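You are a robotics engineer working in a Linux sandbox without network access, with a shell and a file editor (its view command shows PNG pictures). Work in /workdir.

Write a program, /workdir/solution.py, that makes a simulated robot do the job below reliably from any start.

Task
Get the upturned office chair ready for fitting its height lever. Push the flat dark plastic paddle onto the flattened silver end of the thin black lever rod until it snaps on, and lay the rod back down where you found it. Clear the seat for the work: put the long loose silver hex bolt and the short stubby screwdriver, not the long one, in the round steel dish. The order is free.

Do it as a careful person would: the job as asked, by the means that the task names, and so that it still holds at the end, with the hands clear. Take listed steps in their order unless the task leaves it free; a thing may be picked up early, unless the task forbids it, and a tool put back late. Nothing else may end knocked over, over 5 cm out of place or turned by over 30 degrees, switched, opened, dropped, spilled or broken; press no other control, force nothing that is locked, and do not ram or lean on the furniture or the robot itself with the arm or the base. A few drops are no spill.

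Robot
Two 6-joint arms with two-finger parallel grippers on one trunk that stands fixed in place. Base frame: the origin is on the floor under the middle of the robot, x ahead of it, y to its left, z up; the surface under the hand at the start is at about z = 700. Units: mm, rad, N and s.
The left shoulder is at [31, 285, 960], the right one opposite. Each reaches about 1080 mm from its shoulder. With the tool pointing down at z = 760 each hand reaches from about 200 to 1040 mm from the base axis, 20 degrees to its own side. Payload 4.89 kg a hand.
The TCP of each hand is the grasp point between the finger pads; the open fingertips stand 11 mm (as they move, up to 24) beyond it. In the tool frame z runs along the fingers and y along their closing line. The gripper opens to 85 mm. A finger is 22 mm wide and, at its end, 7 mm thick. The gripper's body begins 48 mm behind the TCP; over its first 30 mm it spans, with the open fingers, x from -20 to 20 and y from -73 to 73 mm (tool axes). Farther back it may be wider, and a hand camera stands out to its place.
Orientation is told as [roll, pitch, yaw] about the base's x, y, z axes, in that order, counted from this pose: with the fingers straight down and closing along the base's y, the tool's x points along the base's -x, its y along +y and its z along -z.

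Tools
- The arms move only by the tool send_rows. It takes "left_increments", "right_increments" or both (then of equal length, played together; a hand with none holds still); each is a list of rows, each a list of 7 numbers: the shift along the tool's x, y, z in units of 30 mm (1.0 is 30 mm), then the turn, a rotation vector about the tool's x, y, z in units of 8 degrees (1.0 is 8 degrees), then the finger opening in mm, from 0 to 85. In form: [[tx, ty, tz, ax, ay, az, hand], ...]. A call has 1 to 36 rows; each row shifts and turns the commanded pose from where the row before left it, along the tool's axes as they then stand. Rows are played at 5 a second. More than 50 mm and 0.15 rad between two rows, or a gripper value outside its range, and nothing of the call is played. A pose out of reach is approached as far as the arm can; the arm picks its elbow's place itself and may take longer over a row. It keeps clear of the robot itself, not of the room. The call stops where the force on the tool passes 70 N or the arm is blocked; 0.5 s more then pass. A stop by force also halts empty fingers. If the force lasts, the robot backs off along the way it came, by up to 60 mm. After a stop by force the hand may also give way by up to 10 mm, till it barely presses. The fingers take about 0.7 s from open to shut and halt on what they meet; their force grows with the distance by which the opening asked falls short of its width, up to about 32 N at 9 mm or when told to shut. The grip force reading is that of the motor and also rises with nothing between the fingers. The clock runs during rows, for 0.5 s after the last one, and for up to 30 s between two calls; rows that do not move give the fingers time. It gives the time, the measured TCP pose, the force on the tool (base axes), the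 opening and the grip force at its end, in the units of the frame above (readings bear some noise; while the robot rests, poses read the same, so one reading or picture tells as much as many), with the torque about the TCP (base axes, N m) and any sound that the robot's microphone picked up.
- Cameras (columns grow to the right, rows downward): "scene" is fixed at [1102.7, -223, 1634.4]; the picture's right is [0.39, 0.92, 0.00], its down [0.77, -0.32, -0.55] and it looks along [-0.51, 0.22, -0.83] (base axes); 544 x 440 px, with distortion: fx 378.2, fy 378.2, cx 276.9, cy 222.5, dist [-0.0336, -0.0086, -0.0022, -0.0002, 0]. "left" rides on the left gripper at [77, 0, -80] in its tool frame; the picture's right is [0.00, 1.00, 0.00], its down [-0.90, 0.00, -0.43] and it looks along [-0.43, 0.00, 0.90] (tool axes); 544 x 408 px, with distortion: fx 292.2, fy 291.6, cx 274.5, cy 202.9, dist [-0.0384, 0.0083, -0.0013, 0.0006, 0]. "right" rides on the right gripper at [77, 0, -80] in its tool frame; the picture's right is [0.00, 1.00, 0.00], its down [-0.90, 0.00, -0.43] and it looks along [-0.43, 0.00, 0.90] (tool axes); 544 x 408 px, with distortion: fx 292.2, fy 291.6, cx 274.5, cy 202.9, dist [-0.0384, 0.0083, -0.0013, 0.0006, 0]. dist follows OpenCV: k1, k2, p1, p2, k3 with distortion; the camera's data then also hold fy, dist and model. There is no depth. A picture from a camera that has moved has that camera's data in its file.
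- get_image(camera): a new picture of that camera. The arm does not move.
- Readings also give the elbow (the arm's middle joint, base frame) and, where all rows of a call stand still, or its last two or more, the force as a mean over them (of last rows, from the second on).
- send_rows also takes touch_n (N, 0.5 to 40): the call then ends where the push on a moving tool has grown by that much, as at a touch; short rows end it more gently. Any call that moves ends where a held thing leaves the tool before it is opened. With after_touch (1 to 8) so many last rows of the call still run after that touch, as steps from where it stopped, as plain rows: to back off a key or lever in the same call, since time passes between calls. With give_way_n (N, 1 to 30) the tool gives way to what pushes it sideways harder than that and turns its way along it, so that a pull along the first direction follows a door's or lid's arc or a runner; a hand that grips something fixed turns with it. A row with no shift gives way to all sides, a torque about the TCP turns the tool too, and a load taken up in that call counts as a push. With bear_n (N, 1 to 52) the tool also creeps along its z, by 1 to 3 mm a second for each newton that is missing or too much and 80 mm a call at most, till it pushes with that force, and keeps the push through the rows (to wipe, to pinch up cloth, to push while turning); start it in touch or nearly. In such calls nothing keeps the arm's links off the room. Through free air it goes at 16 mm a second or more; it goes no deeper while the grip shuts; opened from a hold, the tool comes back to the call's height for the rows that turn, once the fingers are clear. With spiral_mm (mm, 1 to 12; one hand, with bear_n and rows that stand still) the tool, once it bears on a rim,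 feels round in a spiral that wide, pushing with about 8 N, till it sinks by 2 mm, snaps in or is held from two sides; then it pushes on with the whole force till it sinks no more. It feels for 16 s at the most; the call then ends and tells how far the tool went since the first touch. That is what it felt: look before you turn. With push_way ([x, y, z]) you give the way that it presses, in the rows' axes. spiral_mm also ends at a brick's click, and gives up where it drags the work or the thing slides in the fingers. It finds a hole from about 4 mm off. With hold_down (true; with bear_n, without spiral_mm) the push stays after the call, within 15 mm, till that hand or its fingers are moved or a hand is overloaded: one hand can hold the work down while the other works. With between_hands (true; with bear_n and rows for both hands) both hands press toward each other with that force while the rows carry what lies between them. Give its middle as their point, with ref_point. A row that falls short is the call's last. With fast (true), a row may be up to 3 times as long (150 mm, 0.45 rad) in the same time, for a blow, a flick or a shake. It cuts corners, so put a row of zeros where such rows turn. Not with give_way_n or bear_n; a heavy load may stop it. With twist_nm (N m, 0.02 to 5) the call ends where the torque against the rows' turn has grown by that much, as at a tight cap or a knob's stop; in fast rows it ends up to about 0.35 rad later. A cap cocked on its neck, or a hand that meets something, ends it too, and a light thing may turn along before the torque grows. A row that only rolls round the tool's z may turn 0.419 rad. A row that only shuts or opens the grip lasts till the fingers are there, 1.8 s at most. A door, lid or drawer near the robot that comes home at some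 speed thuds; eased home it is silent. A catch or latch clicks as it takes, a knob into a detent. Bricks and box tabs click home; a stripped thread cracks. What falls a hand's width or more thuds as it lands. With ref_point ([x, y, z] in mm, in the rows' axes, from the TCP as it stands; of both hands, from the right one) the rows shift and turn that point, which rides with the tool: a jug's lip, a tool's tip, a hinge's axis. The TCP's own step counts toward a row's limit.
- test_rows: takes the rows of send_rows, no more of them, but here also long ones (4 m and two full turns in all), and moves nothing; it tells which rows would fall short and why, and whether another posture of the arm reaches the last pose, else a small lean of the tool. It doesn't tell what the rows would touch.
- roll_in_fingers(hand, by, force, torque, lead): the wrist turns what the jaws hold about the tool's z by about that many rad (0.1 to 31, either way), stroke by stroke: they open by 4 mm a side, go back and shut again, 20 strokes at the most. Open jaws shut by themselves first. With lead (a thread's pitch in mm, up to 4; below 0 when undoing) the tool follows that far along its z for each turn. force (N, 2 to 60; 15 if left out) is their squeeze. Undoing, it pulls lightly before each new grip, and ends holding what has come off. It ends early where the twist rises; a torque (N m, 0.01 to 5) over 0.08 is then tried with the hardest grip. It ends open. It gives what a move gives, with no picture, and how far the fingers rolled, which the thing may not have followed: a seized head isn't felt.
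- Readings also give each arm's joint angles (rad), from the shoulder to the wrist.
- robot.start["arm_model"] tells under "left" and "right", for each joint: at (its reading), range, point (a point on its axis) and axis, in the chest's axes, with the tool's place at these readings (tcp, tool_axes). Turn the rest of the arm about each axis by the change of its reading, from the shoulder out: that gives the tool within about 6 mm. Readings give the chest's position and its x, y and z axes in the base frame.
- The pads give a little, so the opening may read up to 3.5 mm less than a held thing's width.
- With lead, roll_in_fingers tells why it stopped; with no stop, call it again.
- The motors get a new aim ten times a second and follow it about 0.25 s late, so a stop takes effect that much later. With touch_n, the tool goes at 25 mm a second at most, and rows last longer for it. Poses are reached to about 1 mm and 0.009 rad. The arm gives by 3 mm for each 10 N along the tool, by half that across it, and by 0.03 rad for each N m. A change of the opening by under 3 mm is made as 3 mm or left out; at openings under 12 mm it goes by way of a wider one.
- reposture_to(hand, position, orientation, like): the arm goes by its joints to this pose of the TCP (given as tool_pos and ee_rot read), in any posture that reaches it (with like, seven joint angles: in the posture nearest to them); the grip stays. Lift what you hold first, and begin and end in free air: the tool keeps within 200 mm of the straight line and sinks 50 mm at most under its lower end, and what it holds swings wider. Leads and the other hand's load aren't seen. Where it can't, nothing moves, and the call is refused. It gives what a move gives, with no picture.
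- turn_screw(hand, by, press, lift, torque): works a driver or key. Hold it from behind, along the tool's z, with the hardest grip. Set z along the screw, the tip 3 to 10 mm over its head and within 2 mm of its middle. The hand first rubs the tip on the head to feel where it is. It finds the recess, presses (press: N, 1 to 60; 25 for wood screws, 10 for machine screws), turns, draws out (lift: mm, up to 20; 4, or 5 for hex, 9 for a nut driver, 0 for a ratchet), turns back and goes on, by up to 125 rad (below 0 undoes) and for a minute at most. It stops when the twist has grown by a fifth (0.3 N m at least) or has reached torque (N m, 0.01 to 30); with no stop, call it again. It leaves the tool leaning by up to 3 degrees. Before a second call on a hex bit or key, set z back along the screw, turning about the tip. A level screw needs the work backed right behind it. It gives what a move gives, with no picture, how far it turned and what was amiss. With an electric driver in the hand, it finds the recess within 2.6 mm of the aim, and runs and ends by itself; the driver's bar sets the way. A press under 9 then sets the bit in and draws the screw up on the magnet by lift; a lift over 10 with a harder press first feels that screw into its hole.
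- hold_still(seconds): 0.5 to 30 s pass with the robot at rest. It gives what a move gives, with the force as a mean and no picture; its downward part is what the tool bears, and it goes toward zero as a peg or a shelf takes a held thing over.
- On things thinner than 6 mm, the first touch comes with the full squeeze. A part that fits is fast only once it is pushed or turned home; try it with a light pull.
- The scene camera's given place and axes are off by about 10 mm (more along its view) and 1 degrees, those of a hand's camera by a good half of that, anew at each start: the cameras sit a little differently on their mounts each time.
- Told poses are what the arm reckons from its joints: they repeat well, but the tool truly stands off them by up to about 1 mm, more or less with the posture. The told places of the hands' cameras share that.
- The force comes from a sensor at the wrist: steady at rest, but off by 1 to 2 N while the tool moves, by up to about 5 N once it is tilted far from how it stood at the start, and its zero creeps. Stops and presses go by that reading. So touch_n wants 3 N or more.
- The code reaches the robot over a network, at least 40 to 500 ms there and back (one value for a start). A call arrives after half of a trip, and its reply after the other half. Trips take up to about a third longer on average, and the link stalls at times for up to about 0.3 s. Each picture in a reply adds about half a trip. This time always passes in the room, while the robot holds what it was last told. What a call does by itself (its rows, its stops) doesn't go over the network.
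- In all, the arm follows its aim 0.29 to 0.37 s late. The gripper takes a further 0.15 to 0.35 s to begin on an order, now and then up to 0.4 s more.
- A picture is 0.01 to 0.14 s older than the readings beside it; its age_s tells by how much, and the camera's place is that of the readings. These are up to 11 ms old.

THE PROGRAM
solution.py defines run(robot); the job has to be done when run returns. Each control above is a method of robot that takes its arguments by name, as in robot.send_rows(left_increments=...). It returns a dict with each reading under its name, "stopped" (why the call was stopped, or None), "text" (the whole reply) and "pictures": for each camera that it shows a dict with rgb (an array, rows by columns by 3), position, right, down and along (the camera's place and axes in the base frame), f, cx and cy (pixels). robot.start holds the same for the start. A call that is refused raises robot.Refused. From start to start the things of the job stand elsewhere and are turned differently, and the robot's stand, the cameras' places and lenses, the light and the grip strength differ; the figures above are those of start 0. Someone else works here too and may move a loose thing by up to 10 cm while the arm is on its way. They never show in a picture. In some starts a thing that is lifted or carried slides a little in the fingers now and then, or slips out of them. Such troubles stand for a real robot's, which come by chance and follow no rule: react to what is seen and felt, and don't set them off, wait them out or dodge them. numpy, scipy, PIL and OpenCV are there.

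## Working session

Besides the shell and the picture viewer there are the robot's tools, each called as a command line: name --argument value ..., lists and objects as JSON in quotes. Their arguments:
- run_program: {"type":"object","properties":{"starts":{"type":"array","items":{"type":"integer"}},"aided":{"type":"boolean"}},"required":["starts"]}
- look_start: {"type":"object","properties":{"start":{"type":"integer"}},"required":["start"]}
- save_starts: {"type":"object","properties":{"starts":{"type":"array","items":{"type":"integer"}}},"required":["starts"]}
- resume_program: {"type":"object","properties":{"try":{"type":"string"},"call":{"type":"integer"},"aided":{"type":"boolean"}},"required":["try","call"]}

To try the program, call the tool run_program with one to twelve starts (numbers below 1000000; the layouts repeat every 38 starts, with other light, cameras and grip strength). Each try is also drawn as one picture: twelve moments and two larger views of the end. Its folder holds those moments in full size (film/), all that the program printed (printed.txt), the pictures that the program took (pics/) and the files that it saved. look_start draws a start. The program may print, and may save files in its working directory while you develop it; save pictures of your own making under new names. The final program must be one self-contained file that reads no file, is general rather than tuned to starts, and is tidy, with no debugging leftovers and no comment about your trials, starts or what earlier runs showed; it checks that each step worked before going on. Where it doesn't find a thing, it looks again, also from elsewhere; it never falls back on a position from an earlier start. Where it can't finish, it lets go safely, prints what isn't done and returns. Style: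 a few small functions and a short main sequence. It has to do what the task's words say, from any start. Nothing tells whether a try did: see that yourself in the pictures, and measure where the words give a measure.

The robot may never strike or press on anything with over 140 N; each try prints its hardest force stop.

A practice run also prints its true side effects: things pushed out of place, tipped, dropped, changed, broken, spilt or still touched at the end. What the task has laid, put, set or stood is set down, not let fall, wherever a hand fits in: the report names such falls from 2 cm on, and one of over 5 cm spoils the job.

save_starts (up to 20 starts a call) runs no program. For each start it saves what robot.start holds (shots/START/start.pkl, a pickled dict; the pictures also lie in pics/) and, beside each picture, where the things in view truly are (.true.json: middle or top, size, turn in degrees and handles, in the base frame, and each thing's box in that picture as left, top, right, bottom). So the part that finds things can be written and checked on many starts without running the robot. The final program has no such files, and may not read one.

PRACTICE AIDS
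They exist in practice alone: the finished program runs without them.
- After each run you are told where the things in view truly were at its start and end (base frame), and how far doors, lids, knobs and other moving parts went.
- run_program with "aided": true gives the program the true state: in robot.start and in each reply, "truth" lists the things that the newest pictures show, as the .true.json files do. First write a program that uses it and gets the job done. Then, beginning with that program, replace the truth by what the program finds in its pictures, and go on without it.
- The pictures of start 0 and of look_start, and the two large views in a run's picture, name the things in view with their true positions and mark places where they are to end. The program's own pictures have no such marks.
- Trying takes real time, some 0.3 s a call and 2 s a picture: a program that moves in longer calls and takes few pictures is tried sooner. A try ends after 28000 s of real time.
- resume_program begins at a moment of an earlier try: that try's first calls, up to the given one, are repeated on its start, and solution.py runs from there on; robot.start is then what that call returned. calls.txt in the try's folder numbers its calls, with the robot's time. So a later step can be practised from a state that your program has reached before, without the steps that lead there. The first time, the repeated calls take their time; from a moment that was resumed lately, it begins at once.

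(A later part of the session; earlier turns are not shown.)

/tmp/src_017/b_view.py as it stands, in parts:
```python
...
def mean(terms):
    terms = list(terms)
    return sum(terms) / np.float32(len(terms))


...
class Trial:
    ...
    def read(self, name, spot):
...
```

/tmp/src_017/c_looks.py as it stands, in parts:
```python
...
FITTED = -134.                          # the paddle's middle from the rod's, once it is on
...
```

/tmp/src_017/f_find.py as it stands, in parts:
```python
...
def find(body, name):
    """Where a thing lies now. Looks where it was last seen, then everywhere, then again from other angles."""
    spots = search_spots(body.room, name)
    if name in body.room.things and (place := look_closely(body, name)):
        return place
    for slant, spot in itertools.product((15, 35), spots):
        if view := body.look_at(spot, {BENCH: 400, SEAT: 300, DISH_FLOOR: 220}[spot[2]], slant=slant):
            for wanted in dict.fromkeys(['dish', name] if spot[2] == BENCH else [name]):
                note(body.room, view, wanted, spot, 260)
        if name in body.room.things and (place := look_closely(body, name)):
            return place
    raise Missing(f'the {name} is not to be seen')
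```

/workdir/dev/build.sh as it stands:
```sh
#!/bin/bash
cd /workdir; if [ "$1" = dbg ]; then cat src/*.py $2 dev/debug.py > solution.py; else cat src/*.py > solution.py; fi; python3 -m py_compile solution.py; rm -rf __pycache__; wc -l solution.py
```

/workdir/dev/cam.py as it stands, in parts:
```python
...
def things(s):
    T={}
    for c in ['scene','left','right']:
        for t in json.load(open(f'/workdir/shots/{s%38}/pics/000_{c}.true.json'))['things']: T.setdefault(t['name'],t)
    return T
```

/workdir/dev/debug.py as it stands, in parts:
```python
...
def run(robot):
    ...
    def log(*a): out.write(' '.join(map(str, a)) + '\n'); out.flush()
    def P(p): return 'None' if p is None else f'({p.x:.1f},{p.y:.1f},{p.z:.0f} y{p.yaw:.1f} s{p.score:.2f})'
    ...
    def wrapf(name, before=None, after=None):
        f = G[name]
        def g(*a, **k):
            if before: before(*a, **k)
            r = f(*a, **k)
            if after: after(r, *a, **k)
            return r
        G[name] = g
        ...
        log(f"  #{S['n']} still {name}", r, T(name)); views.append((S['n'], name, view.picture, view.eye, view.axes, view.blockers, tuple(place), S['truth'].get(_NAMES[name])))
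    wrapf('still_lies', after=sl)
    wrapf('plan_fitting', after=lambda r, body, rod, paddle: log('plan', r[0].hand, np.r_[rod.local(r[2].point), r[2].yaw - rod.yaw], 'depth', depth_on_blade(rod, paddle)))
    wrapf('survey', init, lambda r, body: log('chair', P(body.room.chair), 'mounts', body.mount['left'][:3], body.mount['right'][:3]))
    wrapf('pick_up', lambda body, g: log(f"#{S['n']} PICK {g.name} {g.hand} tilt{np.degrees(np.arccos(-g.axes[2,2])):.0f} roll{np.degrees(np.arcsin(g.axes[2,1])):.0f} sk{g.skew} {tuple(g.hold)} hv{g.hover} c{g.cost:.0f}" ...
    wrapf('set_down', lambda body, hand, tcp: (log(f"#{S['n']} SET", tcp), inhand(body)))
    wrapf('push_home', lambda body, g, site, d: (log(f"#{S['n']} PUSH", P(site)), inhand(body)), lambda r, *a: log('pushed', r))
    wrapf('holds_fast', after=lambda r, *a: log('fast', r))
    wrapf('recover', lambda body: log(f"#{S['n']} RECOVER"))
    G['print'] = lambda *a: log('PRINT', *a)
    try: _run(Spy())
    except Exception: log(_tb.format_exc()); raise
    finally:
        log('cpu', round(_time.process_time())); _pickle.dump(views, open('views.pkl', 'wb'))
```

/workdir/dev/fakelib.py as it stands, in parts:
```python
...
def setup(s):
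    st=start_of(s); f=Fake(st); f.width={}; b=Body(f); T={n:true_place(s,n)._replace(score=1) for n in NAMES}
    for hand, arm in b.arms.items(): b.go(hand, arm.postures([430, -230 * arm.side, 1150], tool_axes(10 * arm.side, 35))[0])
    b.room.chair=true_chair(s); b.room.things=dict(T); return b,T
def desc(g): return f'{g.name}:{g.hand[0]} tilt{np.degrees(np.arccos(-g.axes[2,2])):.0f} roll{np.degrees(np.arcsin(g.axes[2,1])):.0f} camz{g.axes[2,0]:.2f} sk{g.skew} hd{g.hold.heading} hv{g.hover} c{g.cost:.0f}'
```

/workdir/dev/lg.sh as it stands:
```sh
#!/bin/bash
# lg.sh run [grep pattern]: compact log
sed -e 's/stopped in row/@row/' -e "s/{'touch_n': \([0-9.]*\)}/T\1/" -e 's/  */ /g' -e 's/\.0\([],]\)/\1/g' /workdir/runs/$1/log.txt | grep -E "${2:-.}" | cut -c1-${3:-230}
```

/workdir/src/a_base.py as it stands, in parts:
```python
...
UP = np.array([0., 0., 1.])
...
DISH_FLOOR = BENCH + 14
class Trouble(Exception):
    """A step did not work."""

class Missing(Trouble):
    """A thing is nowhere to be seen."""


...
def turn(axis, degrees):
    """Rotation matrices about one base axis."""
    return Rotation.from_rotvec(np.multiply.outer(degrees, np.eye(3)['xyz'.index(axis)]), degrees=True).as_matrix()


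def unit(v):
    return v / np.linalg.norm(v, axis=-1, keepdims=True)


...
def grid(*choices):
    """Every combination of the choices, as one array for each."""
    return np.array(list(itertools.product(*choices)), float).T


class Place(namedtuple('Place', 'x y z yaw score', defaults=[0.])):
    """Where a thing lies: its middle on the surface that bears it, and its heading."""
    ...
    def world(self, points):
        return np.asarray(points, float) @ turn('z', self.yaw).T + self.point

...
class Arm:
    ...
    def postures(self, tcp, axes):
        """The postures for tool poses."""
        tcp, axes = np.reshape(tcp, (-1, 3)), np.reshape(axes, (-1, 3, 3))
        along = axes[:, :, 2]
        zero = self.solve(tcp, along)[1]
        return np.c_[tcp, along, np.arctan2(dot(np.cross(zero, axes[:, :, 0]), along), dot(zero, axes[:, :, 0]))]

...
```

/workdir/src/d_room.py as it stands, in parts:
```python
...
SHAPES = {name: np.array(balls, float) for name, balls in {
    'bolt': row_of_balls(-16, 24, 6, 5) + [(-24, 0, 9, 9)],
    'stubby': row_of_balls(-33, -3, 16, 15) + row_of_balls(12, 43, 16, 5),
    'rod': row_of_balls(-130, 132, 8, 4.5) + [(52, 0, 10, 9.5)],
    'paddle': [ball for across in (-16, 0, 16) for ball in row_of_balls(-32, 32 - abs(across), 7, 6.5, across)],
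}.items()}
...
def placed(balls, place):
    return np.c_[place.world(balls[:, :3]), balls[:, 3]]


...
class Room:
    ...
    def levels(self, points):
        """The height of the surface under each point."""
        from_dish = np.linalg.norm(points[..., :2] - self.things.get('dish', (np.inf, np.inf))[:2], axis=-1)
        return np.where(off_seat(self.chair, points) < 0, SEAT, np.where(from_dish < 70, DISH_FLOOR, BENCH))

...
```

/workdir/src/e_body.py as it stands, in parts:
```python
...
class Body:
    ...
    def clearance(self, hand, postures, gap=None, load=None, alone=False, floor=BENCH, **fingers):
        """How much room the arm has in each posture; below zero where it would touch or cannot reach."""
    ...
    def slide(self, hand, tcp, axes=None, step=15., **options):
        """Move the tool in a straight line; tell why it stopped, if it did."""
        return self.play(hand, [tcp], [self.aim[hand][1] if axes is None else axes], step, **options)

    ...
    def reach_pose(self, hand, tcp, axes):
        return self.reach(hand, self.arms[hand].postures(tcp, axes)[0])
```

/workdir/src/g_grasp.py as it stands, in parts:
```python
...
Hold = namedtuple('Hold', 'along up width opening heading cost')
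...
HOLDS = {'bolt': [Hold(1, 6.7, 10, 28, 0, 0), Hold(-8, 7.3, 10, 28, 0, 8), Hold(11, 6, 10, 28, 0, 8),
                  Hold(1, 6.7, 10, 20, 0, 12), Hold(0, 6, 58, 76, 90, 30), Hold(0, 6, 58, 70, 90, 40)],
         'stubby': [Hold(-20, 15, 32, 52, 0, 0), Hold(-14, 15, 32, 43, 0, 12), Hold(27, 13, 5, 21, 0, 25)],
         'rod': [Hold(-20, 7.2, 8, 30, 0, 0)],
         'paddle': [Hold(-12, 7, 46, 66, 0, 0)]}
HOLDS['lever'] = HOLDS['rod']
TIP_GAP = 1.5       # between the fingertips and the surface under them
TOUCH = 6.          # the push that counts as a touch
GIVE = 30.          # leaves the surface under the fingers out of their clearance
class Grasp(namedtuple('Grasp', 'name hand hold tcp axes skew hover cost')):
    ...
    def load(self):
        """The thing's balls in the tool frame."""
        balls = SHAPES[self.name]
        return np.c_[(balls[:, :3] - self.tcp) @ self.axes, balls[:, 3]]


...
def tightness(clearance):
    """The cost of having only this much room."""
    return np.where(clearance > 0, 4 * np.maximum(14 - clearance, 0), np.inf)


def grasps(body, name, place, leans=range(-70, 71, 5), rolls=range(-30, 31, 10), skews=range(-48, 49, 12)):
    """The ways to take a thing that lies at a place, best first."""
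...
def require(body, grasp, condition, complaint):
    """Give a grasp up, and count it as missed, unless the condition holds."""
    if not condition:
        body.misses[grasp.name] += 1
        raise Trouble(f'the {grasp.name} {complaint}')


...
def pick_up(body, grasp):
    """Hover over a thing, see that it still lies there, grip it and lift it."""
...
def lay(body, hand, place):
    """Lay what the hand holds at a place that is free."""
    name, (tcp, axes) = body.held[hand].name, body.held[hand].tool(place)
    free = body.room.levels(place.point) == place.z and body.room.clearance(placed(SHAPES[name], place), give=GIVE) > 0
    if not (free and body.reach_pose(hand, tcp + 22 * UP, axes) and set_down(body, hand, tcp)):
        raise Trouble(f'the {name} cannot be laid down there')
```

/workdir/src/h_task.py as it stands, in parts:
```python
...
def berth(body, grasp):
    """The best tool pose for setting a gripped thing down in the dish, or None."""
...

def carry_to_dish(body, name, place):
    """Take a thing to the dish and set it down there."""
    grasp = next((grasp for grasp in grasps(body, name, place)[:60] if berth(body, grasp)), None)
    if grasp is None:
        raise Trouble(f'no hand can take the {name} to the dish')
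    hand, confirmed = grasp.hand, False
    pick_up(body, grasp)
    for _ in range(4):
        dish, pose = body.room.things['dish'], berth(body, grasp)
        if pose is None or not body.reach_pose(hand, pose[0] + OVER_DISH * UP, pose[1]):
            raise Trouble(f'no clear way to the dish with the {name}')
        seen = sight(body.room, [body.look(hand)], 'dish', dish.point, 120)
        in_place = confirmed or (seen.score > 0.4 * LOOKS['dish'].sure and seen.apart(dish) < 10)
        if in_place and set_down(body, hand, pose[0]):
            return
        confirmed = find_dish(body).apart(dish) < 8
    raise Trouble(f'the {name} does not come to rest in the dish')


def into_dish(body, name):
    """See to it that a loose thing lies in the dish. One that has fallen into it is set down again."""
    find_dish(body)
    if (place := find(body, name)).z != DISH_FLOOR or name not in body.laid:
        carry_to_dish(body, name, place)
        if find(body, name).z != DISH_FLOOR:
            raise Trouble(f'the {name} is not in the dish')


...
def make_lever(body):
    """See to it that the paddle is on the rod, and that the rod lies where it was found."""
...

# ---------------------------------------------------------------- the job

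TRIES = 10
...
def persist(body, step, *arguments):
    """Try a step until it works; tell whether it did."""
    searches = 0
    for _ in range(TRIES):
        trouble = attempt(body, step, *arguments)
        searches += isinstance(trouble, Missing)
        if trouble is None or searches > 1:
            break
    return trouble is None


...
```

```bash
cd /workdir; python3 - <<'E'
import re
p='src/h_task.py'; s=open(p).read()
s=s.replace('''def carry_to_dish(body, name, place):
    """Take a thing to the dish and set it down there."""
    grasp = next((grasp for grasp in grasps(body, name, place)[:60] if berth(body, grasp)), None)
    if grasp is None:
        raise Trouble(f'no hand can take the {name} to the dish')
    hand, confirmed = grasp.hand, False
''','''def grasp_for_dish(body, name):
    """The best grasp with which a thing can be set in the dish. A thing that no hand can take is raked nearer."""
    for grasp in grasps(body, name, body.room.things[name])[:60]:
        if berth(body, grasp):
            return grasp
    rake_in(body, name)
    raise Trouble(f'the {name} lay where no hand could take it')


def carry_to_dish(body, grasp):
    """Take a thing to the dish and set it down there."""
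    name, hand, confirmed = grasp.name, grasp.hand, False
''')
s=s.replace('''    if (place := find(body, name)).z != DISH_FLOOR or name not in body.laid:
        carry_to_dish(body, name, place)
''','''    if find(body, name).z != DISH_FLOOR or name not in body.laid:
        carry_to_dish(body, grasp_for_dish(body, name))
''')
s=s.replace('''# ---------------------------------------------------------------- the job
''','''# ---------------------------------------------------------------- raking a thing within reach

RAKE_EDGE = np.array([FITTED - 38.5, 0., 1.])       # the paddle's outer end, on the lever
HANDY = 1000.                                       # how near to a shoulder a thing is easy to take
RAKE_LIFT = 45.


def pulls(body, name, place):
    """The best few bearings and lengths by which to draw a thing nearer over free ground, with their costs."""
    bearings, lengths = grid(range(-180, 180, 15), (40, 70, 100, 130))
    ways = turn('z', bearings)[:, :, 0]
    midway, there, beyond = (placed(SHAPES[name], place) + np.c_[ways * far[:, None], 0 * far][:, None]
                             for far in (lengths / 2, lengths, lengths + 35))
    free = (body.room.levels(beyond[..., :3]) == place.z).all(1)
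    free &= body.room.clearance(midway, give=GIVE, ignore=name) > 3
    far = np.min([np.linalg.norm(there[..., :3].mean(1) - arm.base, axis=1) for arm in body.arms.values()], 0)
    costs = (np.maximum(far - HANDY, 0) + 0.1 * lengths + np.where(free, 0, np.inf)
             + tightness(body.room.clearance(there, give=GIVE, ignore=name) - 12))
    best = np.argsort(costs)[:12]
    return bearings[best], lengths[best], costs[best]


def plan_raking(body, name, place):
    """A grasp for the lever, the tool's pose with the paddle slanting down behind a thing, and the stroke."""
    choice, behind, dips, flips = grid(range(12), (30, 45, 60, 75), (40, 50, 60, 70), (0, 180))
    bearings, lengths, pull_costs = (part[choice.astype(int)] for part in pulls(body, name, place))
    ways, slants = turn('z', bearings)[:, :, 0], turn('z', bearings) @ turn('y', -dips) @ turn('x', flips)
    edges = place.world([HOLDS[name][0].along, 0, 5]) - behind[:, None] * ways
    strokes = (lengths[:, None] + 15) * ways
    best, plan = np.inf, None
    for grasp in grasps(body, 'lever', body.room.things['lever'], range(-60, 61, 15), [0], [0]):
        tcps, axes = edges + slants @ (grasp.tcp - RAKE_EDGE), slants @ grasp.axes
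        room = np.minimum.reduce([body.clearance(grasp.hand, body.arms[grasp.hand].postures(tcps + shift, axes),
                                                 grasp.hold.width, grasp.load, alone=True, give=GIVE, ignore=ignore)
                                  for shift, ignore in ((RAKE_LIFT * UP, 'lever'), (0, 'lever'), (strokes, name))])
        costs = grasp.cost + pull_costs + tightness(room) + 0.2 * behind + np.abs(dips - 60)
        if costs[i := costs.argmin()] < best:
            best, plan = costs[i], (grasp, tcps[i], axes[i], strokes[i])
    if plan is None:
        raise Stuck(f'the {name} lies out of reach')
    return plan


def rake_in(body, name):
    """Draw a thing nearer with the finished lever, and lay the lever back."""
    make_lever(body)
    place = find(body, name)
    grasp, tcp, axes, stroke = plan_raking(body, name, place)
    hand = grasp.hand
    pick_up(body, grasp)
    require(body, grasp, body.reach_pose(hand, tcp + RAKE_LIFT * UP, axes), 'cannot be brought there')
    body.slide(hand, tcp - 8 * UP, step=2.5, touch_n=TOUCH / 2)
    body.slide(hand, body.aim[hand][0] + UP + stroke, step=4., touch_n=TOUCH)
    body.room.things[name] = Place(*place.point + stroke - 15 * unit(stroke), place.yaw)
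    body.slide(hand, body.aim[hand][0] + RAKE_LIFT * UP - 10 * unit(stroke), step=8.)
    lay(body, hand, body.found['rod'])


# ---------------------------------------------------------------- the job
''')
s=s.replace('''    searches = 0
''','''    dead_ends = 0
''').replace('''        searches += isinstance(trouble, Missing)
        if trouble is None or searches > 1:''','''        dead_ends += isinstance(trouble, Stuck)
        if trouble is None or dead_ends > 1:''')
open(p,'w').write(s)
p='src/a_base.py'; s=open(p).read()
s=s.replace('''class Missing(Trouble):
    """A thing is nowhere to be seen."""''','''class Stuck(Trouble):
    """A thing is nowhere to be seen, or cannot be got at."""''')
open(p,'w').write(s)
p='src/f_find.py'; s=open(p).read(); s=s.replace('raise Missing','raise Stuck'); open(p,'w').write(s)
p='src/g_grasp.py'; s=open(p).read()
s=s.replace("HOLDS['lever'] = HOLDS['rod']","HOLDS['lever'] = HOLDS['rod'] + [Hold(24, 9, 8, 30, 0, 15), Hold(85, 11.5, 8, 30, 0, 35)]")
open(p,'w').write(s)
E
grep -n "Missing" src/* dev/*; cat dev/data.py | head -30
cat > dev/t32.py <<'E'
exec(open('/workdir/dev/fakelib.py').read())
np.set_printoptions(precision=1,suppress=True,linewidth=200)
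cases=[(30,'bolt',Place(1113,19,770,-90)),(32,'bolt',Place(1123,-89,770,-157))]
for f in sorted(glob.glob('/tmp/mc_move_*.pkl')):
    cases+=[(s,n,Place(*p)) for s,n,p,k,c,d in pickle.load(open(f,'rb')) if c is None]
k=int(sys.argv[1])
for s,n,p in cases[k::2]:
    b,T=setup(s); b.room.things[n]=p; b.room.things['lever']=b.room.things.pop('rod'); del b.room.things['paddle']
    t0=time.time()
    try: g,tcp,ax,st=plan_raking(b,n,p)
    except Stuck: print(s,n,np.array(p[:4]),'STUCK',pulls(b,n,p)); continue
    t1=time.time()-t0
    q=Place(*p.point+st-15*unit(st),p.yaw); b.room.things[n]=q
    gs=grasps(b,n,q); h=next((x for x in gs[:60] if berth(b,x)),None)
    R=ax@g.axes.T
    print(s,n,np.array(p[:4]).round(),desc(g),'along',g.hold.along,'dip',np.degrees(np.arcsin(R[2,0])).round(),'flip',R[2,2]<0,'toolz',np.degrees(np.arccos(-ax[2,2])).round(),'st',st[:2].round(),f'{t1:.0f}s','->',h and round(h.cost),flush=True)
E
(python3 dev/t32.py 1 > /tmp/t32b.txt 2>&1 &); python3 dev/t32.py 0; sleep 10; cat /tmp/t32b.txt
```

```text
exec(open('/workdir/dev/env.py').read())
np.set_printoptions(precision=2,suppress=True,linewidth=200)
RUNS=sorted(glob.glob('/workdir/runs/01[12]_start*'))
def load_run(d):
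    log,mount=pickle.load(open(d+'/views.pkl','rb'))
    key=lambda p:tuple(np.round(np.array(p['position'],float),0))
    who={key(json.load(open(f))):f.split('_')[-1][:-5] for f in glob.glob(d+'/pics/*.json') if 'true' not in f}
    out=[]
    for tag,pic,bl in log:
        h=who[key(pic)]
        v=View(pic,mount.get(h,np.zeros(6)),bl); v.tag=tag; v.hand=h; v.raw=View(pic,np.zeros(6),bl)
        out.append(v)
    return int(d.split('start')[-1]),out
NAMES={'bolt':'hex bolt','stubby':'stubby screwdriver','dish':'steel parts dish','rod':'height lever rod','paddle':'lever paddle'}
def true_place(s,n):
    o,R=C.bench(s); a=np.degrees(np.arctan2(R[1,0],R[0,0]))
    if n=='paddle': return Place(*(o+R@[55,-176,700]),a)
    if n=='rod': return Place(*(o+[0,0,700]),a)
    t=C.things(s)[NAMES[n]]
    return Place(*t['centre'][:2],700. if n=='dish' else 770.,t['yaw'])
def patch(v,pl,h,hu,hv,res):
    u,w=np.meshgrid(np.arange(-hu,hu,res),np.arange(-hv,hv,res))
    m=v.project(pl.world(np.stack([u,w,0*u+h],-1))).astype(np.float32)
    return C.gam(cv2.remap(v.picture['rgb'],m,None,cv2.INTER_CUBIC),0.7)[...,::-1].copy()
30 bolt [1113   19  770  -90] lever:l tilt45 roll0 camz0.71 sk0 hd0 hv90 c27 along -20 dip 60.0 flip True toolz 75.0 st [-126.   72.] 21s -> 41
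18 stubby [1087.   14.  770.  -82.] lever:l tilt45 roll0 camz0.71 sk0 hd0 hv45 c34 along -20 dip 60.0 flip True toolz 75.0 st [-126.   72.] 21s -> 28
18 stubby [1075.9   44.7  770.   -84.7] STUCK (array([-180., -165., -150., -135., -165., -120., -180., -150., -135., -105., -120.,  -90.]), array([70., 70., 70., 70., 40., 70., 40., 40., 40., 70., 40., 70.]), array([ 51.2,  53.9,  64.9,  69.4,  74.4,  78.5,  80.4,  81.6,  90.6,  91.5,  98.9, 107.9]))
26 bolt [1123.  -17.  770. -110.] lever:r tilt45 roll0 camz0.71 sk0 hd0 hv90 c36 along 24 dip 60.0 flip True toolz 75.0 st [-140.  -38.] 20s -> 33
26 bolt [1059.  -76.  770. -102.] lever:l tilt45 roll0 camz0.71 sk0 hd0 hv90 c26 along -20 dip 60.0 flip True toolz 75.0 st [-111.   30.] 10s -> 26
30 bolt [1082.  102.  770. -104.] lever:l tilt45 roll0 camz0.71 sk0 hd0 hv90 c27 along -20 dip 60.0 flip True toolz 75.0 st [-81.  81.] 9s -> 53
32 bolt [1111.  -54.  770. -161.] lever:r tilt45 roll0 camz0.71 sk0 hd0 hv90 c35 along 24 dip 60.0 flip True toolz 75.0 st [-82. -22.] 9s -> 24
5 stubby [1088.   45.  770. -108.] lever:r tilt30 roll0 camz0.50 sk0 hd0 hv90 c49 along 85 dip 60.0 flip True toolz 90.0 st [-140.  -38.] 9s -> 22
15 bolt [1025.   30.  770. -108.] lever:l tilt45 roll0 camz0.71 sk0 hd0 hv90 c31 along -20 dip 60.0 flip True toolz 75.0 st [-57. 100.] 9s -> 49
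25 stubby [1087.   23.  770.  -73.] lever:r tilt45 roll0 camz0.71 sk0 hd0 hv90 c35 along 24 dip 60.0 flip True toolz 75.0 st [-100.  -57.] 10s -> 39
27 bolt [1039.   89.  770.  -59.] lever:l tilt45 roll0 camz0.71 sk0 hd0 hv90 c48 along 24 dip 60.0 flip True toolz 75.0 st [-126.   72.] 7s -> 21
32 bolt [1123  -89  770 -157] lever:r tilt45 roll0 camz0.71 sk0 hd0 hv90 c35 along 24 dip 60.0 flip True toolz 75.0 st [-82. -22.] 20s -> 24
18 stubby [1080.   20.  770.  -69.] lever:l tilt30 roll0 camz0.50 sk0 hd0 hv90 c33 along 24 dip 60.0 flip True toolz 90.0 st [-126.   72.] 22s -> 15
22 bolt [1077.  -88.  770.  -35.] lever:r tilt45 roll0 camz0.71 sk0 hd0 hv90 c26 along -20 dip 60.0 flip True toolz 75.0 st [-115.   -0.] 21s -> 21
26 bolt [1115.  -57.  770. -103.] lever:r tilt45 roll0 camz0.71 sk0 hd0 hv90 c36 along 24 dip 60.0 flip True toolz 75.0 st [-145.   -0.] 17s -> 34
30 bolt [1076.   -6.  770. -111.] lever:l tilt45 roll0 camz0.71 sk0 hd0 hv90 c27 along -20 dip 60.0 flip True toolz 75.0 st [-103.  103.] 10s -> 44
30 bolt [1081.   -5.  770. -114.] lever:l tilt45 roll0 camz0.71 sk0 hd0 hv90 c27 along -20 dip 60.0 flip True toolz 75.0 st [-103.  103.] 9s -> 44
32 bolt [1109.  -88.  770. -147.] lever:r tilt45 roll0 camz0.71 sk0 hd0 hv90 c35 along 24 dip 60.0 flip True toolz 75.0 st [-85.  -0.] 9s -> 24
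5 stubby [1104.   53.  770.  -99.] lever:r tilt45 roll0 camz0.71 sk0 hd0 hv90 c55 along 85 dip 60.0 flip True toolz 75.0 st [-140.  -38.] 10s -> 41
23 stubby [1064.   15.  770.   87.] lever:l tilt45 roll0 camz0.71 sk0 hd0 hv90 c27 along -20 dip 60.0 flip True toolz 75.0 st [-111.   30.] 9s -> 35
27 bolt [1113.   51.  770.  -64.] lever:l tilt45 roll0 camz0.71 sk0 hd0 hv90 c48 along 24 dip 60.0 flip True toolz 75.0 st [-145.   -0.] 6s -> 24
27 bolt [1127.   41.  770.  -68.] lever:l tilt30 roll0 camz0.50 sk0 hd0 hv90 c50 along 85 dip 60.0 flip True toolz 90.0 st [-145.   -0.] 6s -> 27
```

```bash
cd /workdir; python3 - <<'E'
p='dev/debug.py'; s=open(p).read()
s=s.replace("    wrapf('recover'","""    wrapf('plan_raking', after=lambda r, body, name, place: log(f"#{S['n']} RAKE", name, P(place), r[0].hand, r[0].hold.along, r[1], r[3]))
    wrapf('recover'""")
open(p,'w').write(s)
E
dev/build.sh dbg
```

```text
1491 solution.py
```

run_program --starts '[106,108]' --aided true

```text
start 106: the program ran to its end; ended at 325 s after 143 calls; force stops 0; side effects: none; picture: runs/022_start106/film.png
truly, at the start (base frame, mm): height lever rod middle [586.0, -24.0, 708.0], turned -90.0 degrees; hex bolt middle [1035.0, 25.0, 779.0], turned -104.0 degrees; steel parts dish middle [573.0, 263.0, 721.0], turned 149.0 degrees; stubby screwdriver middle [984.0, 352.0, 786.0], turned 77.0 degrees; lever paddle middle [641.0, -200.0, 707.0], turned -90.0 degrees; castor middle [893.0, 290.0, 1229.0], turned -90.0 degrees; third castor wheel middle [893.0, 287.0, 1245.0], turned to -0.0 degrees (shut 0.0, open 360.0); sponge middle [795.0, -310.0, 716.0]; tool drawer middle [667.0, 164.0, 591.0], slid to 0.0 (shut 0.0, open 330.0)
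truly, at the end (base frame, mm): height lever rod middle [586.0, -24.0, 708.0], turned -90.0 degrees; hex bolt middle [585.0, 257.0, 723.0], turned -121.0 degrees; steel parts dish middle [572.0, 263.0, 721.0], turned 149.0 degrees; stubby screwdriver middle [554.0, 271.0, 730.0], turned 45.0 degrees
truly, parts that move: third castor wheel turns from 0 (shut) to 360 (open) degrees: -0 at the start, -0 to -0 on the way, -0 at the end; tool drawer slides from 0 (shut) to 330 (open) mm: 0 at the start, 0 to 0 on the way, 0 at the end; worn castor wheel turns from 0 (shut) to 360 (open) degrees: -0 at the start, -0 to -0 on the way, -0 at the end; tilt tension knob turns from 0 (shut) to 2160 (open) degrees: 720 at the start, 720 to 720 on the way, 720 at the end; gas lift socket turns from 0 (shut) to 12 (open) degrees: -0 at the start, -0 to -0 on the way, -0 at the end; keeper tab washer turns from 0 (shut) to 180 (open) degrees: -0 at the start, -0 to -0 on the way, -0 at the end; gas lift column slides from 0 (shut) to 100 (open) mm: 69.2 at the start, 69.2 to 69.4 on the way, 69.4 at the end; five-star base turns from 0 (shut) to 360 (open) degrees: -0 at the start, -0 to -0 on the way, -0 at the end

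start 108: the program ran to its end; ended at 317 s after 146 calls; force stops 0; side effects: none; picture: runs/022_start108/film.png
truly, at the start (base frame, mm): height lever rod middle [586.0, -124.0, 708.0], turned -90.0 degrees; hex bolt middle [1054.0, -107.0, 779.0], turned -155.0 degrees; steel parts dish middle [747.0, 58.0, 721.0], turned -92.0 degrees; stubby screwdriver middle [975.0, 153.0, 786.0], turned -160.0 degrees; castor middle [893.0, 190.0, 1229.0], turned -90.0 degrees; third castor wheel middle [893.0, 187.0, 1245.0], turned to -0.0 degrees (shut 0.0, open 360.0); lever paddle middle [641.0, -300.0, 707.0], turned -90.0 degrees; sponge middle [795.0, -410.0, 716.0]; parts drawer middle [667.0, -470.0, 591.0], slid to 0.0 (shut 0.0, open 330.0)
truly, at the end (base frame, mm): height lever rod middle [587.0, -124.0, 708.0], turned -90.0 degrees; hex bolt middle [765.0, 54.0, 723.0], turned -137.0 degrees; steel parts dish middle [747.0, 58.0, 721.0], turned -92.0 degrees; stubby screwdriver middle [729.0, 60.0, 730.0], turned -105.0 degrees
truly, parts that move: third castor wheel turns from 0 (shut) to 360 (open) degrees: -0 at the start, -0 to -0 on the way, -0 at the end; parts drawer slides from 0 (shut) to 330 (open) mm: 0 at the start, 0 to 0 on the way, 0 at the end; tool drawer slides from 0 (shut) to 330 (open) mm: 0 at the start, 0 to 0 on the way, 0 at the end; worn castor wheel turns from 0 (shut) to 360 (open) degrees: -0 at the start, -0 to -0 on the way, -0 at the end; tilt tension knob turns from 0 (shut) to 2160 (open) degrees: 720 at the start, 720 to 720 on the way, 720 at the end; gas lift socket turns from 0 (shut) to 12 (open) degrees: -0 at the start, -0 to -0 on the way, -0 at the end; gas lift column slides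 from 0 (shut) to 100 (open) mm: 69.2 at the start, 69.2 to 69.4 on the way, 69.4 at the end; lever keeper screw turns from 0 (shut) to 1080 (open) degrees: 0 at the start, 0 to 0 on the way, 0 at the end
```

```bash
cd /workdir; dev/lg.sh 022_start106 'PICK|PRINT|RAKE|left the tool|pushed|fast|sight bolt r130' 170; echo; dev/lg.sh 022_start108 'PICK|PRINT|RAKE|left the tool|pushed|fast|sight bolt r130' 170
```

```text
 #39 sight bolt r130 (1035.9,26.1,770 y-102.0 s0.93) true [1035, 25, 779] y-104.0 tilt0
#39 PICK bolt left tilt45 roll0 sk0 (0, 6, 58, 76, 90, 30.0) hv90 c63
 #59 sight bolt r130 (585.1,257.3,714 y-117.7 s0.88) true [586, 257, 723] y-121.0 tilt0
#63 PICK stubby left tilt10 roll-10 sk0 (-20, 15, 32, 52, 0, 0.0) hv45 c20
#89 PICK rod left tilt0 roll0 sk0 (-20, 7.2, 8, 30, 0, 0.0) hv90 c7
#98 PICK paddle right tilt30 roll0 sk0 (-12, 7, 46, 66, 0, 0.0) hv90 c20
pushed True
fast True
 #135 sight bolt r130 (586.2,258.4,714 y-119.3 s0.87) true [585, 257, 723] y-121.0 tilt0
PRINT Done.

 #38 sight bolt r130 (1053.5,-107.7,770 y-154.5 s0.90) true [1054, -107, 779] y-155.0 tilt0
#38 PICK bolt right tilt35 roll0 sk0 (1, 6.7, 10, 28, 0, 0.0) hv90 c21
 #58 sight bolt r130 (764.5,53.1,714 y-136.0 s0.86) true [765, 54, 723] y-137.0 tilt0
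#63 PICK stubby left tilt30 roll0 sk0 (-20, 15, 32, 52, 0, 0.0) hv90 c12
#89 PICK rod left tilt10 roll0 sk0 (-20, 7.2, 8, 30, 0, 0.0) hv90 c16
#97 PICK paddle right tilt0 roll0 sk0 (-12, 7, 46, 66, 0, 0.0) hv90 c3
pushed True
fast True
 #138 sight bolt r130 (765.1,52.6,714 y-133.9 s0.86) true [765, 54, 723] y-137.0 tilt0
PRINT Done.
```

resume_program --try "021_start106" --call 62 --aided true

```text
start 106: the program ran to its end; ended at 755 s after 235 calls; force stops 0; side effects: none; picture: runs/023_start106/film.png
truly, at the start (base frame, mm): height lever rod middle [586.0, -24.0, 708.0], turned -90.0 degrees; hex bolt middle [1035.0, 25.0, 779.0], turned -104.0 degrees; steel parts dish middle [573.0, 263.0, 721.0], turned 149.0 degrees; stubby screwdriver middle [984.0, 352.0, 786.0], turned 77.0 degrees; lever paddle middle [641.0, -200.0, 707.0], turned -90.0 degrees; castor middle [893.0, 290.0, 1229.0], turned -90.0 degrees; third castor wheel middle [893.0, 287.0, 1245.0], turned to -0.0 degrees (shut 0.0, open 360.0); sponge middle [795.0, -310.0, 716.0]; tool drawer middle [667.0, 164.0, 591.0], slid to 0.0 (shut 0.0, open 330.0)
truly, at the end (base frame, mm): height lever rod middle [578.0, -24.0, 708.0], turned -90.0 degrees; hex bolt middle [586.0, 259.0, 723.0], turned -107.0 degrees; steel parts dish middle [573.0, 263.0, 721.0], turned 149.0 degrees; stubby screwdriver middle [555.0, 263.0, 730.0], turned 58.0 degrees
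truly, parts that move: third castor wheel turns from 0 (shut) to 360 (open) degrees: -0 at the start, -0 to -0 on the way, 0 at the end; tool drawer slides from 0 (shut) to 330 (open) mm: 0 at the start, 0 to 0 on the way, 0 at the end; worn castor wheel turns from 0 (shut) to 360 (open) degrees: -0 at the start, -0 to -0 on the way, 0 at the end; parts drawer slides from 0 (shut) to 330 (open) mm: 0 at the start, 0 to 0 on the way, 0 at the end; tilt tension knob turns from 0 (shut) to 2160 (open) degrees: 720 at the start, 720 to 720 on the way, 720 at the end; gas lift socket turns from 0 (shut) to 12 (open) degrees: -0 at the start, -0 to -0 on the way, -0 at the end; gas lift column slides from 0 (shut) to 100 (open) mm: 69.2 at the start, 69.2 to 69.4 on the way, 69.4 at the end; five-star base turns from 0 (shut) to 360 (open) degrees: -0 at the start, -0 to -0 on the way, -0 at the end
```

```bash
cd /workdir; dev/lg.sh 023_start106 '.' 210 | grep -v "sight dish" | sed -n '8,100p'
```

```text
 #46 sight rod r260 (585.8,-25.4,700 y0.1 s0.91) true [586, -24, 708] y-90.0 tilt92
 #48 sight rod r130 (586,-24.1,700 y-0.3 s0.94) true [586, -24, 708] y-90.0 tilt92
plan left [ 30. -60. 45. 0.] depth None
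#48 PICK rod left tilt0 roll0 sk0 (-20, 7.2, 8, 30, 0, 0.0) hv90 c4
 #51 still rod True true [586, -24, 708] y-90.0 tilt92
 #55 t307 left 3r [565. -22.8 725.2] F [0.7 0.2 2.1] gap 8.1 25.0 
 #56 t309 left 4r [564.6 -22.7 743.9] F [ 0.4 0. -0.7] gap 8.1 24.8 
 #57 t312 left 10r [732.5 -85.4 764.3] F [-0.1 0.2 -1.1] gap 8.1 24.7 
#57 PICK paddle right tilt30 roll0 sk0 (-12, 7, 46, 66, 0, 0.0) hv90 c20
 #59 still paddle True true [641, -200, 707] y-90.0 tilt90
 #63 t328 right 3r [ 627.7 -201.3 725.3] F [-1.2 0.2 1.2] gap 45.9 24.7 
 #64 t329 right 4r [ 627.9 -201.1 744.6] F [-1.4 0. -0.6] gap 45.9 25.0 
 #65 t332 right 9r [538. -85. 762.9] F [-1.3 -0.1 0.1] gap 45.9 24.5 
#65 PUSH (615.6,-84.3,745 y-0.3 s0.00)
 inhand rod [2.1 0.3 0.6] dyaw 0.4 tilt 91
 inhand paddle [-0.8 0.1 0.9] dyaw -0.7 tilt 90
 #68 t335 right 3r T6.0 [554.7 -84.5 762.6] F [-1.9 -0.1 -0.3] gap 45.9 24.6 
 #69 t339 right 33r T4.0 [581.8 -85.2 762.1] F [-2.8 0.1 0.4] gap 45.9 24.6 @row 18 (right hand): TOUCH
 #70 t340 right 1r [579.5 -84.6 762.2] F [-1.2 -0.4 0.5] gap 45.9 24.5 
 #71 t352 right 10r {'bear_n': 22, 'spiral_mm': 4} [616.4 -82. 762. ] F [-1.9 -0.4 -0.5] gap 45.9 25.0 the right tool went since the first touch: [32.7, 3.3, 0] heard: snap @row 10 (right hand): it sank and bea
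pushed True
 #72 t354 right 1r [616. -82.3 761.9] F [ 1. 0.5 -0.3] gap 45.9 24.9 
 #73 t355 right 1r [615.2 -82.3 761.8] F [ 3.2 -0.4 -0.6] gap 45.9 24.8 
 #74 t356 right 1r [614.8 -82.3 762. ] F [ 5.1 -0.4 -0.2] gap 45.9 24.5 
 #75 t357 right 1r [615.7 -82.3 761.9] F [ 1.4 -0.4 0. ] gap 45.9 25.5 
fast True
 #80 t372 left 10r [566.3 -24.6 748.6] F [ 0.5 0. -0.8] gap 8.1 24.9 
#80 SET [566. -24. 726.]
 inhand lever [1.8 0.6 0.5] dyaw 0.0 tilt 92
 #82 t373 left 2r T6.0 [566.3 -24.4 740.2] F [ 0.4 0.3 -0.6] gap 8.1 24.7 
 #83 t377 left 15r T4.0 [566.5 -24.5 725. ] F [0.3 0.1 2.2] gap 8.1 24.9 @row 13 (left hand): TOUCH
 #84 t378 left 1r [566.4 -24.4 725.5] F [0.4 0.2 0. ] gap 8.1 24.9 
 #89 sight lever r130 (588.1,-23.6,700 y-0.2 s0.91) true [588, -24, 708] y-90.0 tilt92
 #93 sight bolt r130 (1113.6,18.7,770 y-89.8 s0.93) true [1112, 19, 779] y-90.0 tilt0
#93 RAKE bolt (1113.6,18.7,770 y-89.8 s0.93) left -20 [1063.2 46.8 902.5] [-125.6 72.5 0. ]
#93 PICK lever left tilt45 roll0 sk0 (-20, 7.2, 8, 30, 0, 0.0) hv90 c31
 #96 still lever True true [588, -24, 708] y-90.0 tilt92
 #100 t424 left 3r [577.3 -23.4 726.8] F [0.4 0.9 0.3] gap 8.1 24.9 
 #101 t426 left 4r [577. -23.4 746.4] F [ 0.5 0.9 -1.7] gap 8.1 24.3 
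 #102 t434 left 33r [1062.6 46.6 947.8] F [-3. -0.6 0.6] gap 8.1 24.9 
 #103 t439 left 22r T3.0 [1062.7 46.3 898.9] F [-2.9 -0.4 1.3] gap 8.1 24.7 @row 22 (left hand): TOUCH
 #104 t448 left 36r T6.0 [940.2 117.4 899.6] F [-1.8 -0.8 1.7] gap 8.1 24.8 
 #105 t449 left 1r T6.0 [937.3 119.3 900.4] F [-2.1 -1. 0.6] gap 8.1 24.3 
 #106 t451 left 6r [945.9 114.9 944.9] F [-2.6 -0.3 0.3] gap 8.1 25.1 
 #107 t459 left 34r [575. -21.7 748.9] F [ 0.5 0.7 -1.4] gap 8.1 25.2 
#107 SET [575.5 -24. 726.6]
 inhand lever [-3.6 -0.2 0.7] dyaw 2.7 tilt 106
 #109 t461 left 2r T6.0 [575. -22.1 741.3] F [ 0.3 0.9 -0.4] gap 8.1 25.3 
 #110 t464 left 15r T4.0 [575. -21.8 729.4] F [0. 1.1 1.2] gap 8.1 24.9 @row 11 (left hand): TOUCH
 #111 t465 left 1r [574.9 -22. 730.1] F [-0.1 1.2 -0.7] gap 8.1 25.2 
PRINT Trouble: the bolt lay where no hand could take it.
#114 RECOVER
 #121 sight bolt r130 (1064.6,40.9,770 y-68.3 s0.61) true [1063, 44, 779] y-69.0 tilt0
 #125 sight bolt r130 (1064.7,39.3,770 y-67.1 s0.79) true [1063, 44, 779] y-69.0 tilt0
#125 PICK bolt left tilt55 roll0 sk36 (1, 6.7, 10, 38.8, 0, 0.0) hv90 c69
 #127 still bolt True true [1063, 44, 779] y-69.0 tilt0
 #131 t507 left 3r [1053.7 46.4 794.6] F [-1.7 -0.8 3.5] gap 20.4 24.8 
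PRINT Trouble: the bolt does not sit between the fingers.
#131 RECOVER
 #141 sight bolt r130 (1074.7,20.6,770 y-53.8 s0.82) true [1073, 23, 779] y-56.0 tilt0
 #143 sight lever r130 (581.5,-21.4,700 y-0.7 s0.91) true [582, -22, 708] y-90.0 tilt93
 #147 sight bolt r130 (1074.5,21.1,770 y-55.5 s0.87) true [1073, 23, 779] y-56.0 tilt0
#147 RAKE bolt (1074.5,21.1,770 y-55.5 s0.87) left -20 [1044.5 50.8 902.5] [-102.5 102.5 0. ]
#147 PICK lever left tilt45 roll0 sk0 (-20, 7.2, 8, 30, 0, 0.0) hv90 c30
 #149 still lever True true [582, -22, 708] y-90.0 tilt93
 #153 t567 left 3r [571.8 -20.4 726.6] F [0.4 1.1 1.2] gap 8.1 24.7 
 #154 t568 left 4r [571.5 -20.3 745.8] F [ 0.1 0.9 -1.4] gap 8.1 24.4 
 #155 t577 left 35r [1045.2 52.2 946.1] F [-2.9 -0.9 1.4] gap 8.1 24.6 
 #156 t582 left 22r T3.0 [1044.6 52.6 906. ] F [-3.1 0.1 2.8] gap 8.1 24.7 @row 19 (left hand): TOUCH
 #157 t590 left 36r T6.0 [944.9 151.8 907. ] F [-2.6 -1.4 1.4] gap 8.1 24.7 
 #158 t591 left 1r T6.0 [942.3 155. 907. ] F [-2.6 -1.6 1.7] gap 8.1 24.6 
 #159 t593 left 6r [949.1 147.9 951.9] F [-3.4 -0.6 1. ] gap 8.1 24.4 
 #160 t601 left 34r [574.7 -23.6 750.1] F [-0.2 1.1 -0.7] gap 8.1 25.3 
#160 SET [575.5 -24. 726.6]
 inhand lever [-7.1 0.6 1.5] dyaw 1.2 tilt 99
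 #162 t602 left 2r T6.0 [574.5 -23.5 742. ] F [-0.3 1. -0.6] gap 8.1 24.9 
 #163 t606 left 15r T4.0 [574.3 -23.4 725.8] F [-1. 1. 1.2] gap 8.1 24.7 @row 14 (left hand): TOUCH
 #164 t607 left 1r [574.1 -23.5 726.5] F [-0.4 1.2 -0.7] gap 8.1 24.9 
PRINT Trouble: the bolt lay where no hand could take it.
#167 RECOVER
 #174 sight bolt r130 (1008.6,103.4,770 y-99.8 s0.83) true [1007, 102, 779] y-103.0 tilt0
#174 PICK bolt left tilt25 roll0 sk0 (0, 6, 58, 76, 90, 30.669505234399345) hv90 c54
 #176 still bolt True true [1007, 102, 779] y-103.0 tilt0
 #180 t648 left 3r [1006.8 102.6 794.2] F [-1. -0.2 1.7] gap 57.7 24.9 
 #181 t649 left 4r [1006.9 102.5 813.5] F [-0.5 -0.3 0.5] gap 57.7 24.4 
 #182 t655 left 23r [586.8 258.6 778.5] F [-0.6 0.1 0.3] gap 57.7 24.3 
#183 SET [586.7 258.4 737.9]
 inhand bolt [-0.2 -0.9 0.8] dyaw -3.0 tilt 8
 #185 t658 left 6r T6.0 [587.1 258.4 750.5] F [-0.7 -0.4 1.2] gap 57.7 24.6 
 #186 t661 left 15r T4.0 [587.6 258. 738. ] F [-0.8 -0.5 1.3] gap 57.7 24.5 @row 12 (left hand): TOUCH
 #187 t662 left 1r [587.6 258. 738.9] F [-0.6 -0.3 0.8] gap 57.7 24.7 
 #194 sight bolt r130 (586,259,714 y-103.4 s0.84) true [586, 259, 723] y-107.0 tilt0
 #198 sight stubby r130 (983,352,770 y76.7 s0.96) true [984, 352, 786] y77.0 tilt0
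```

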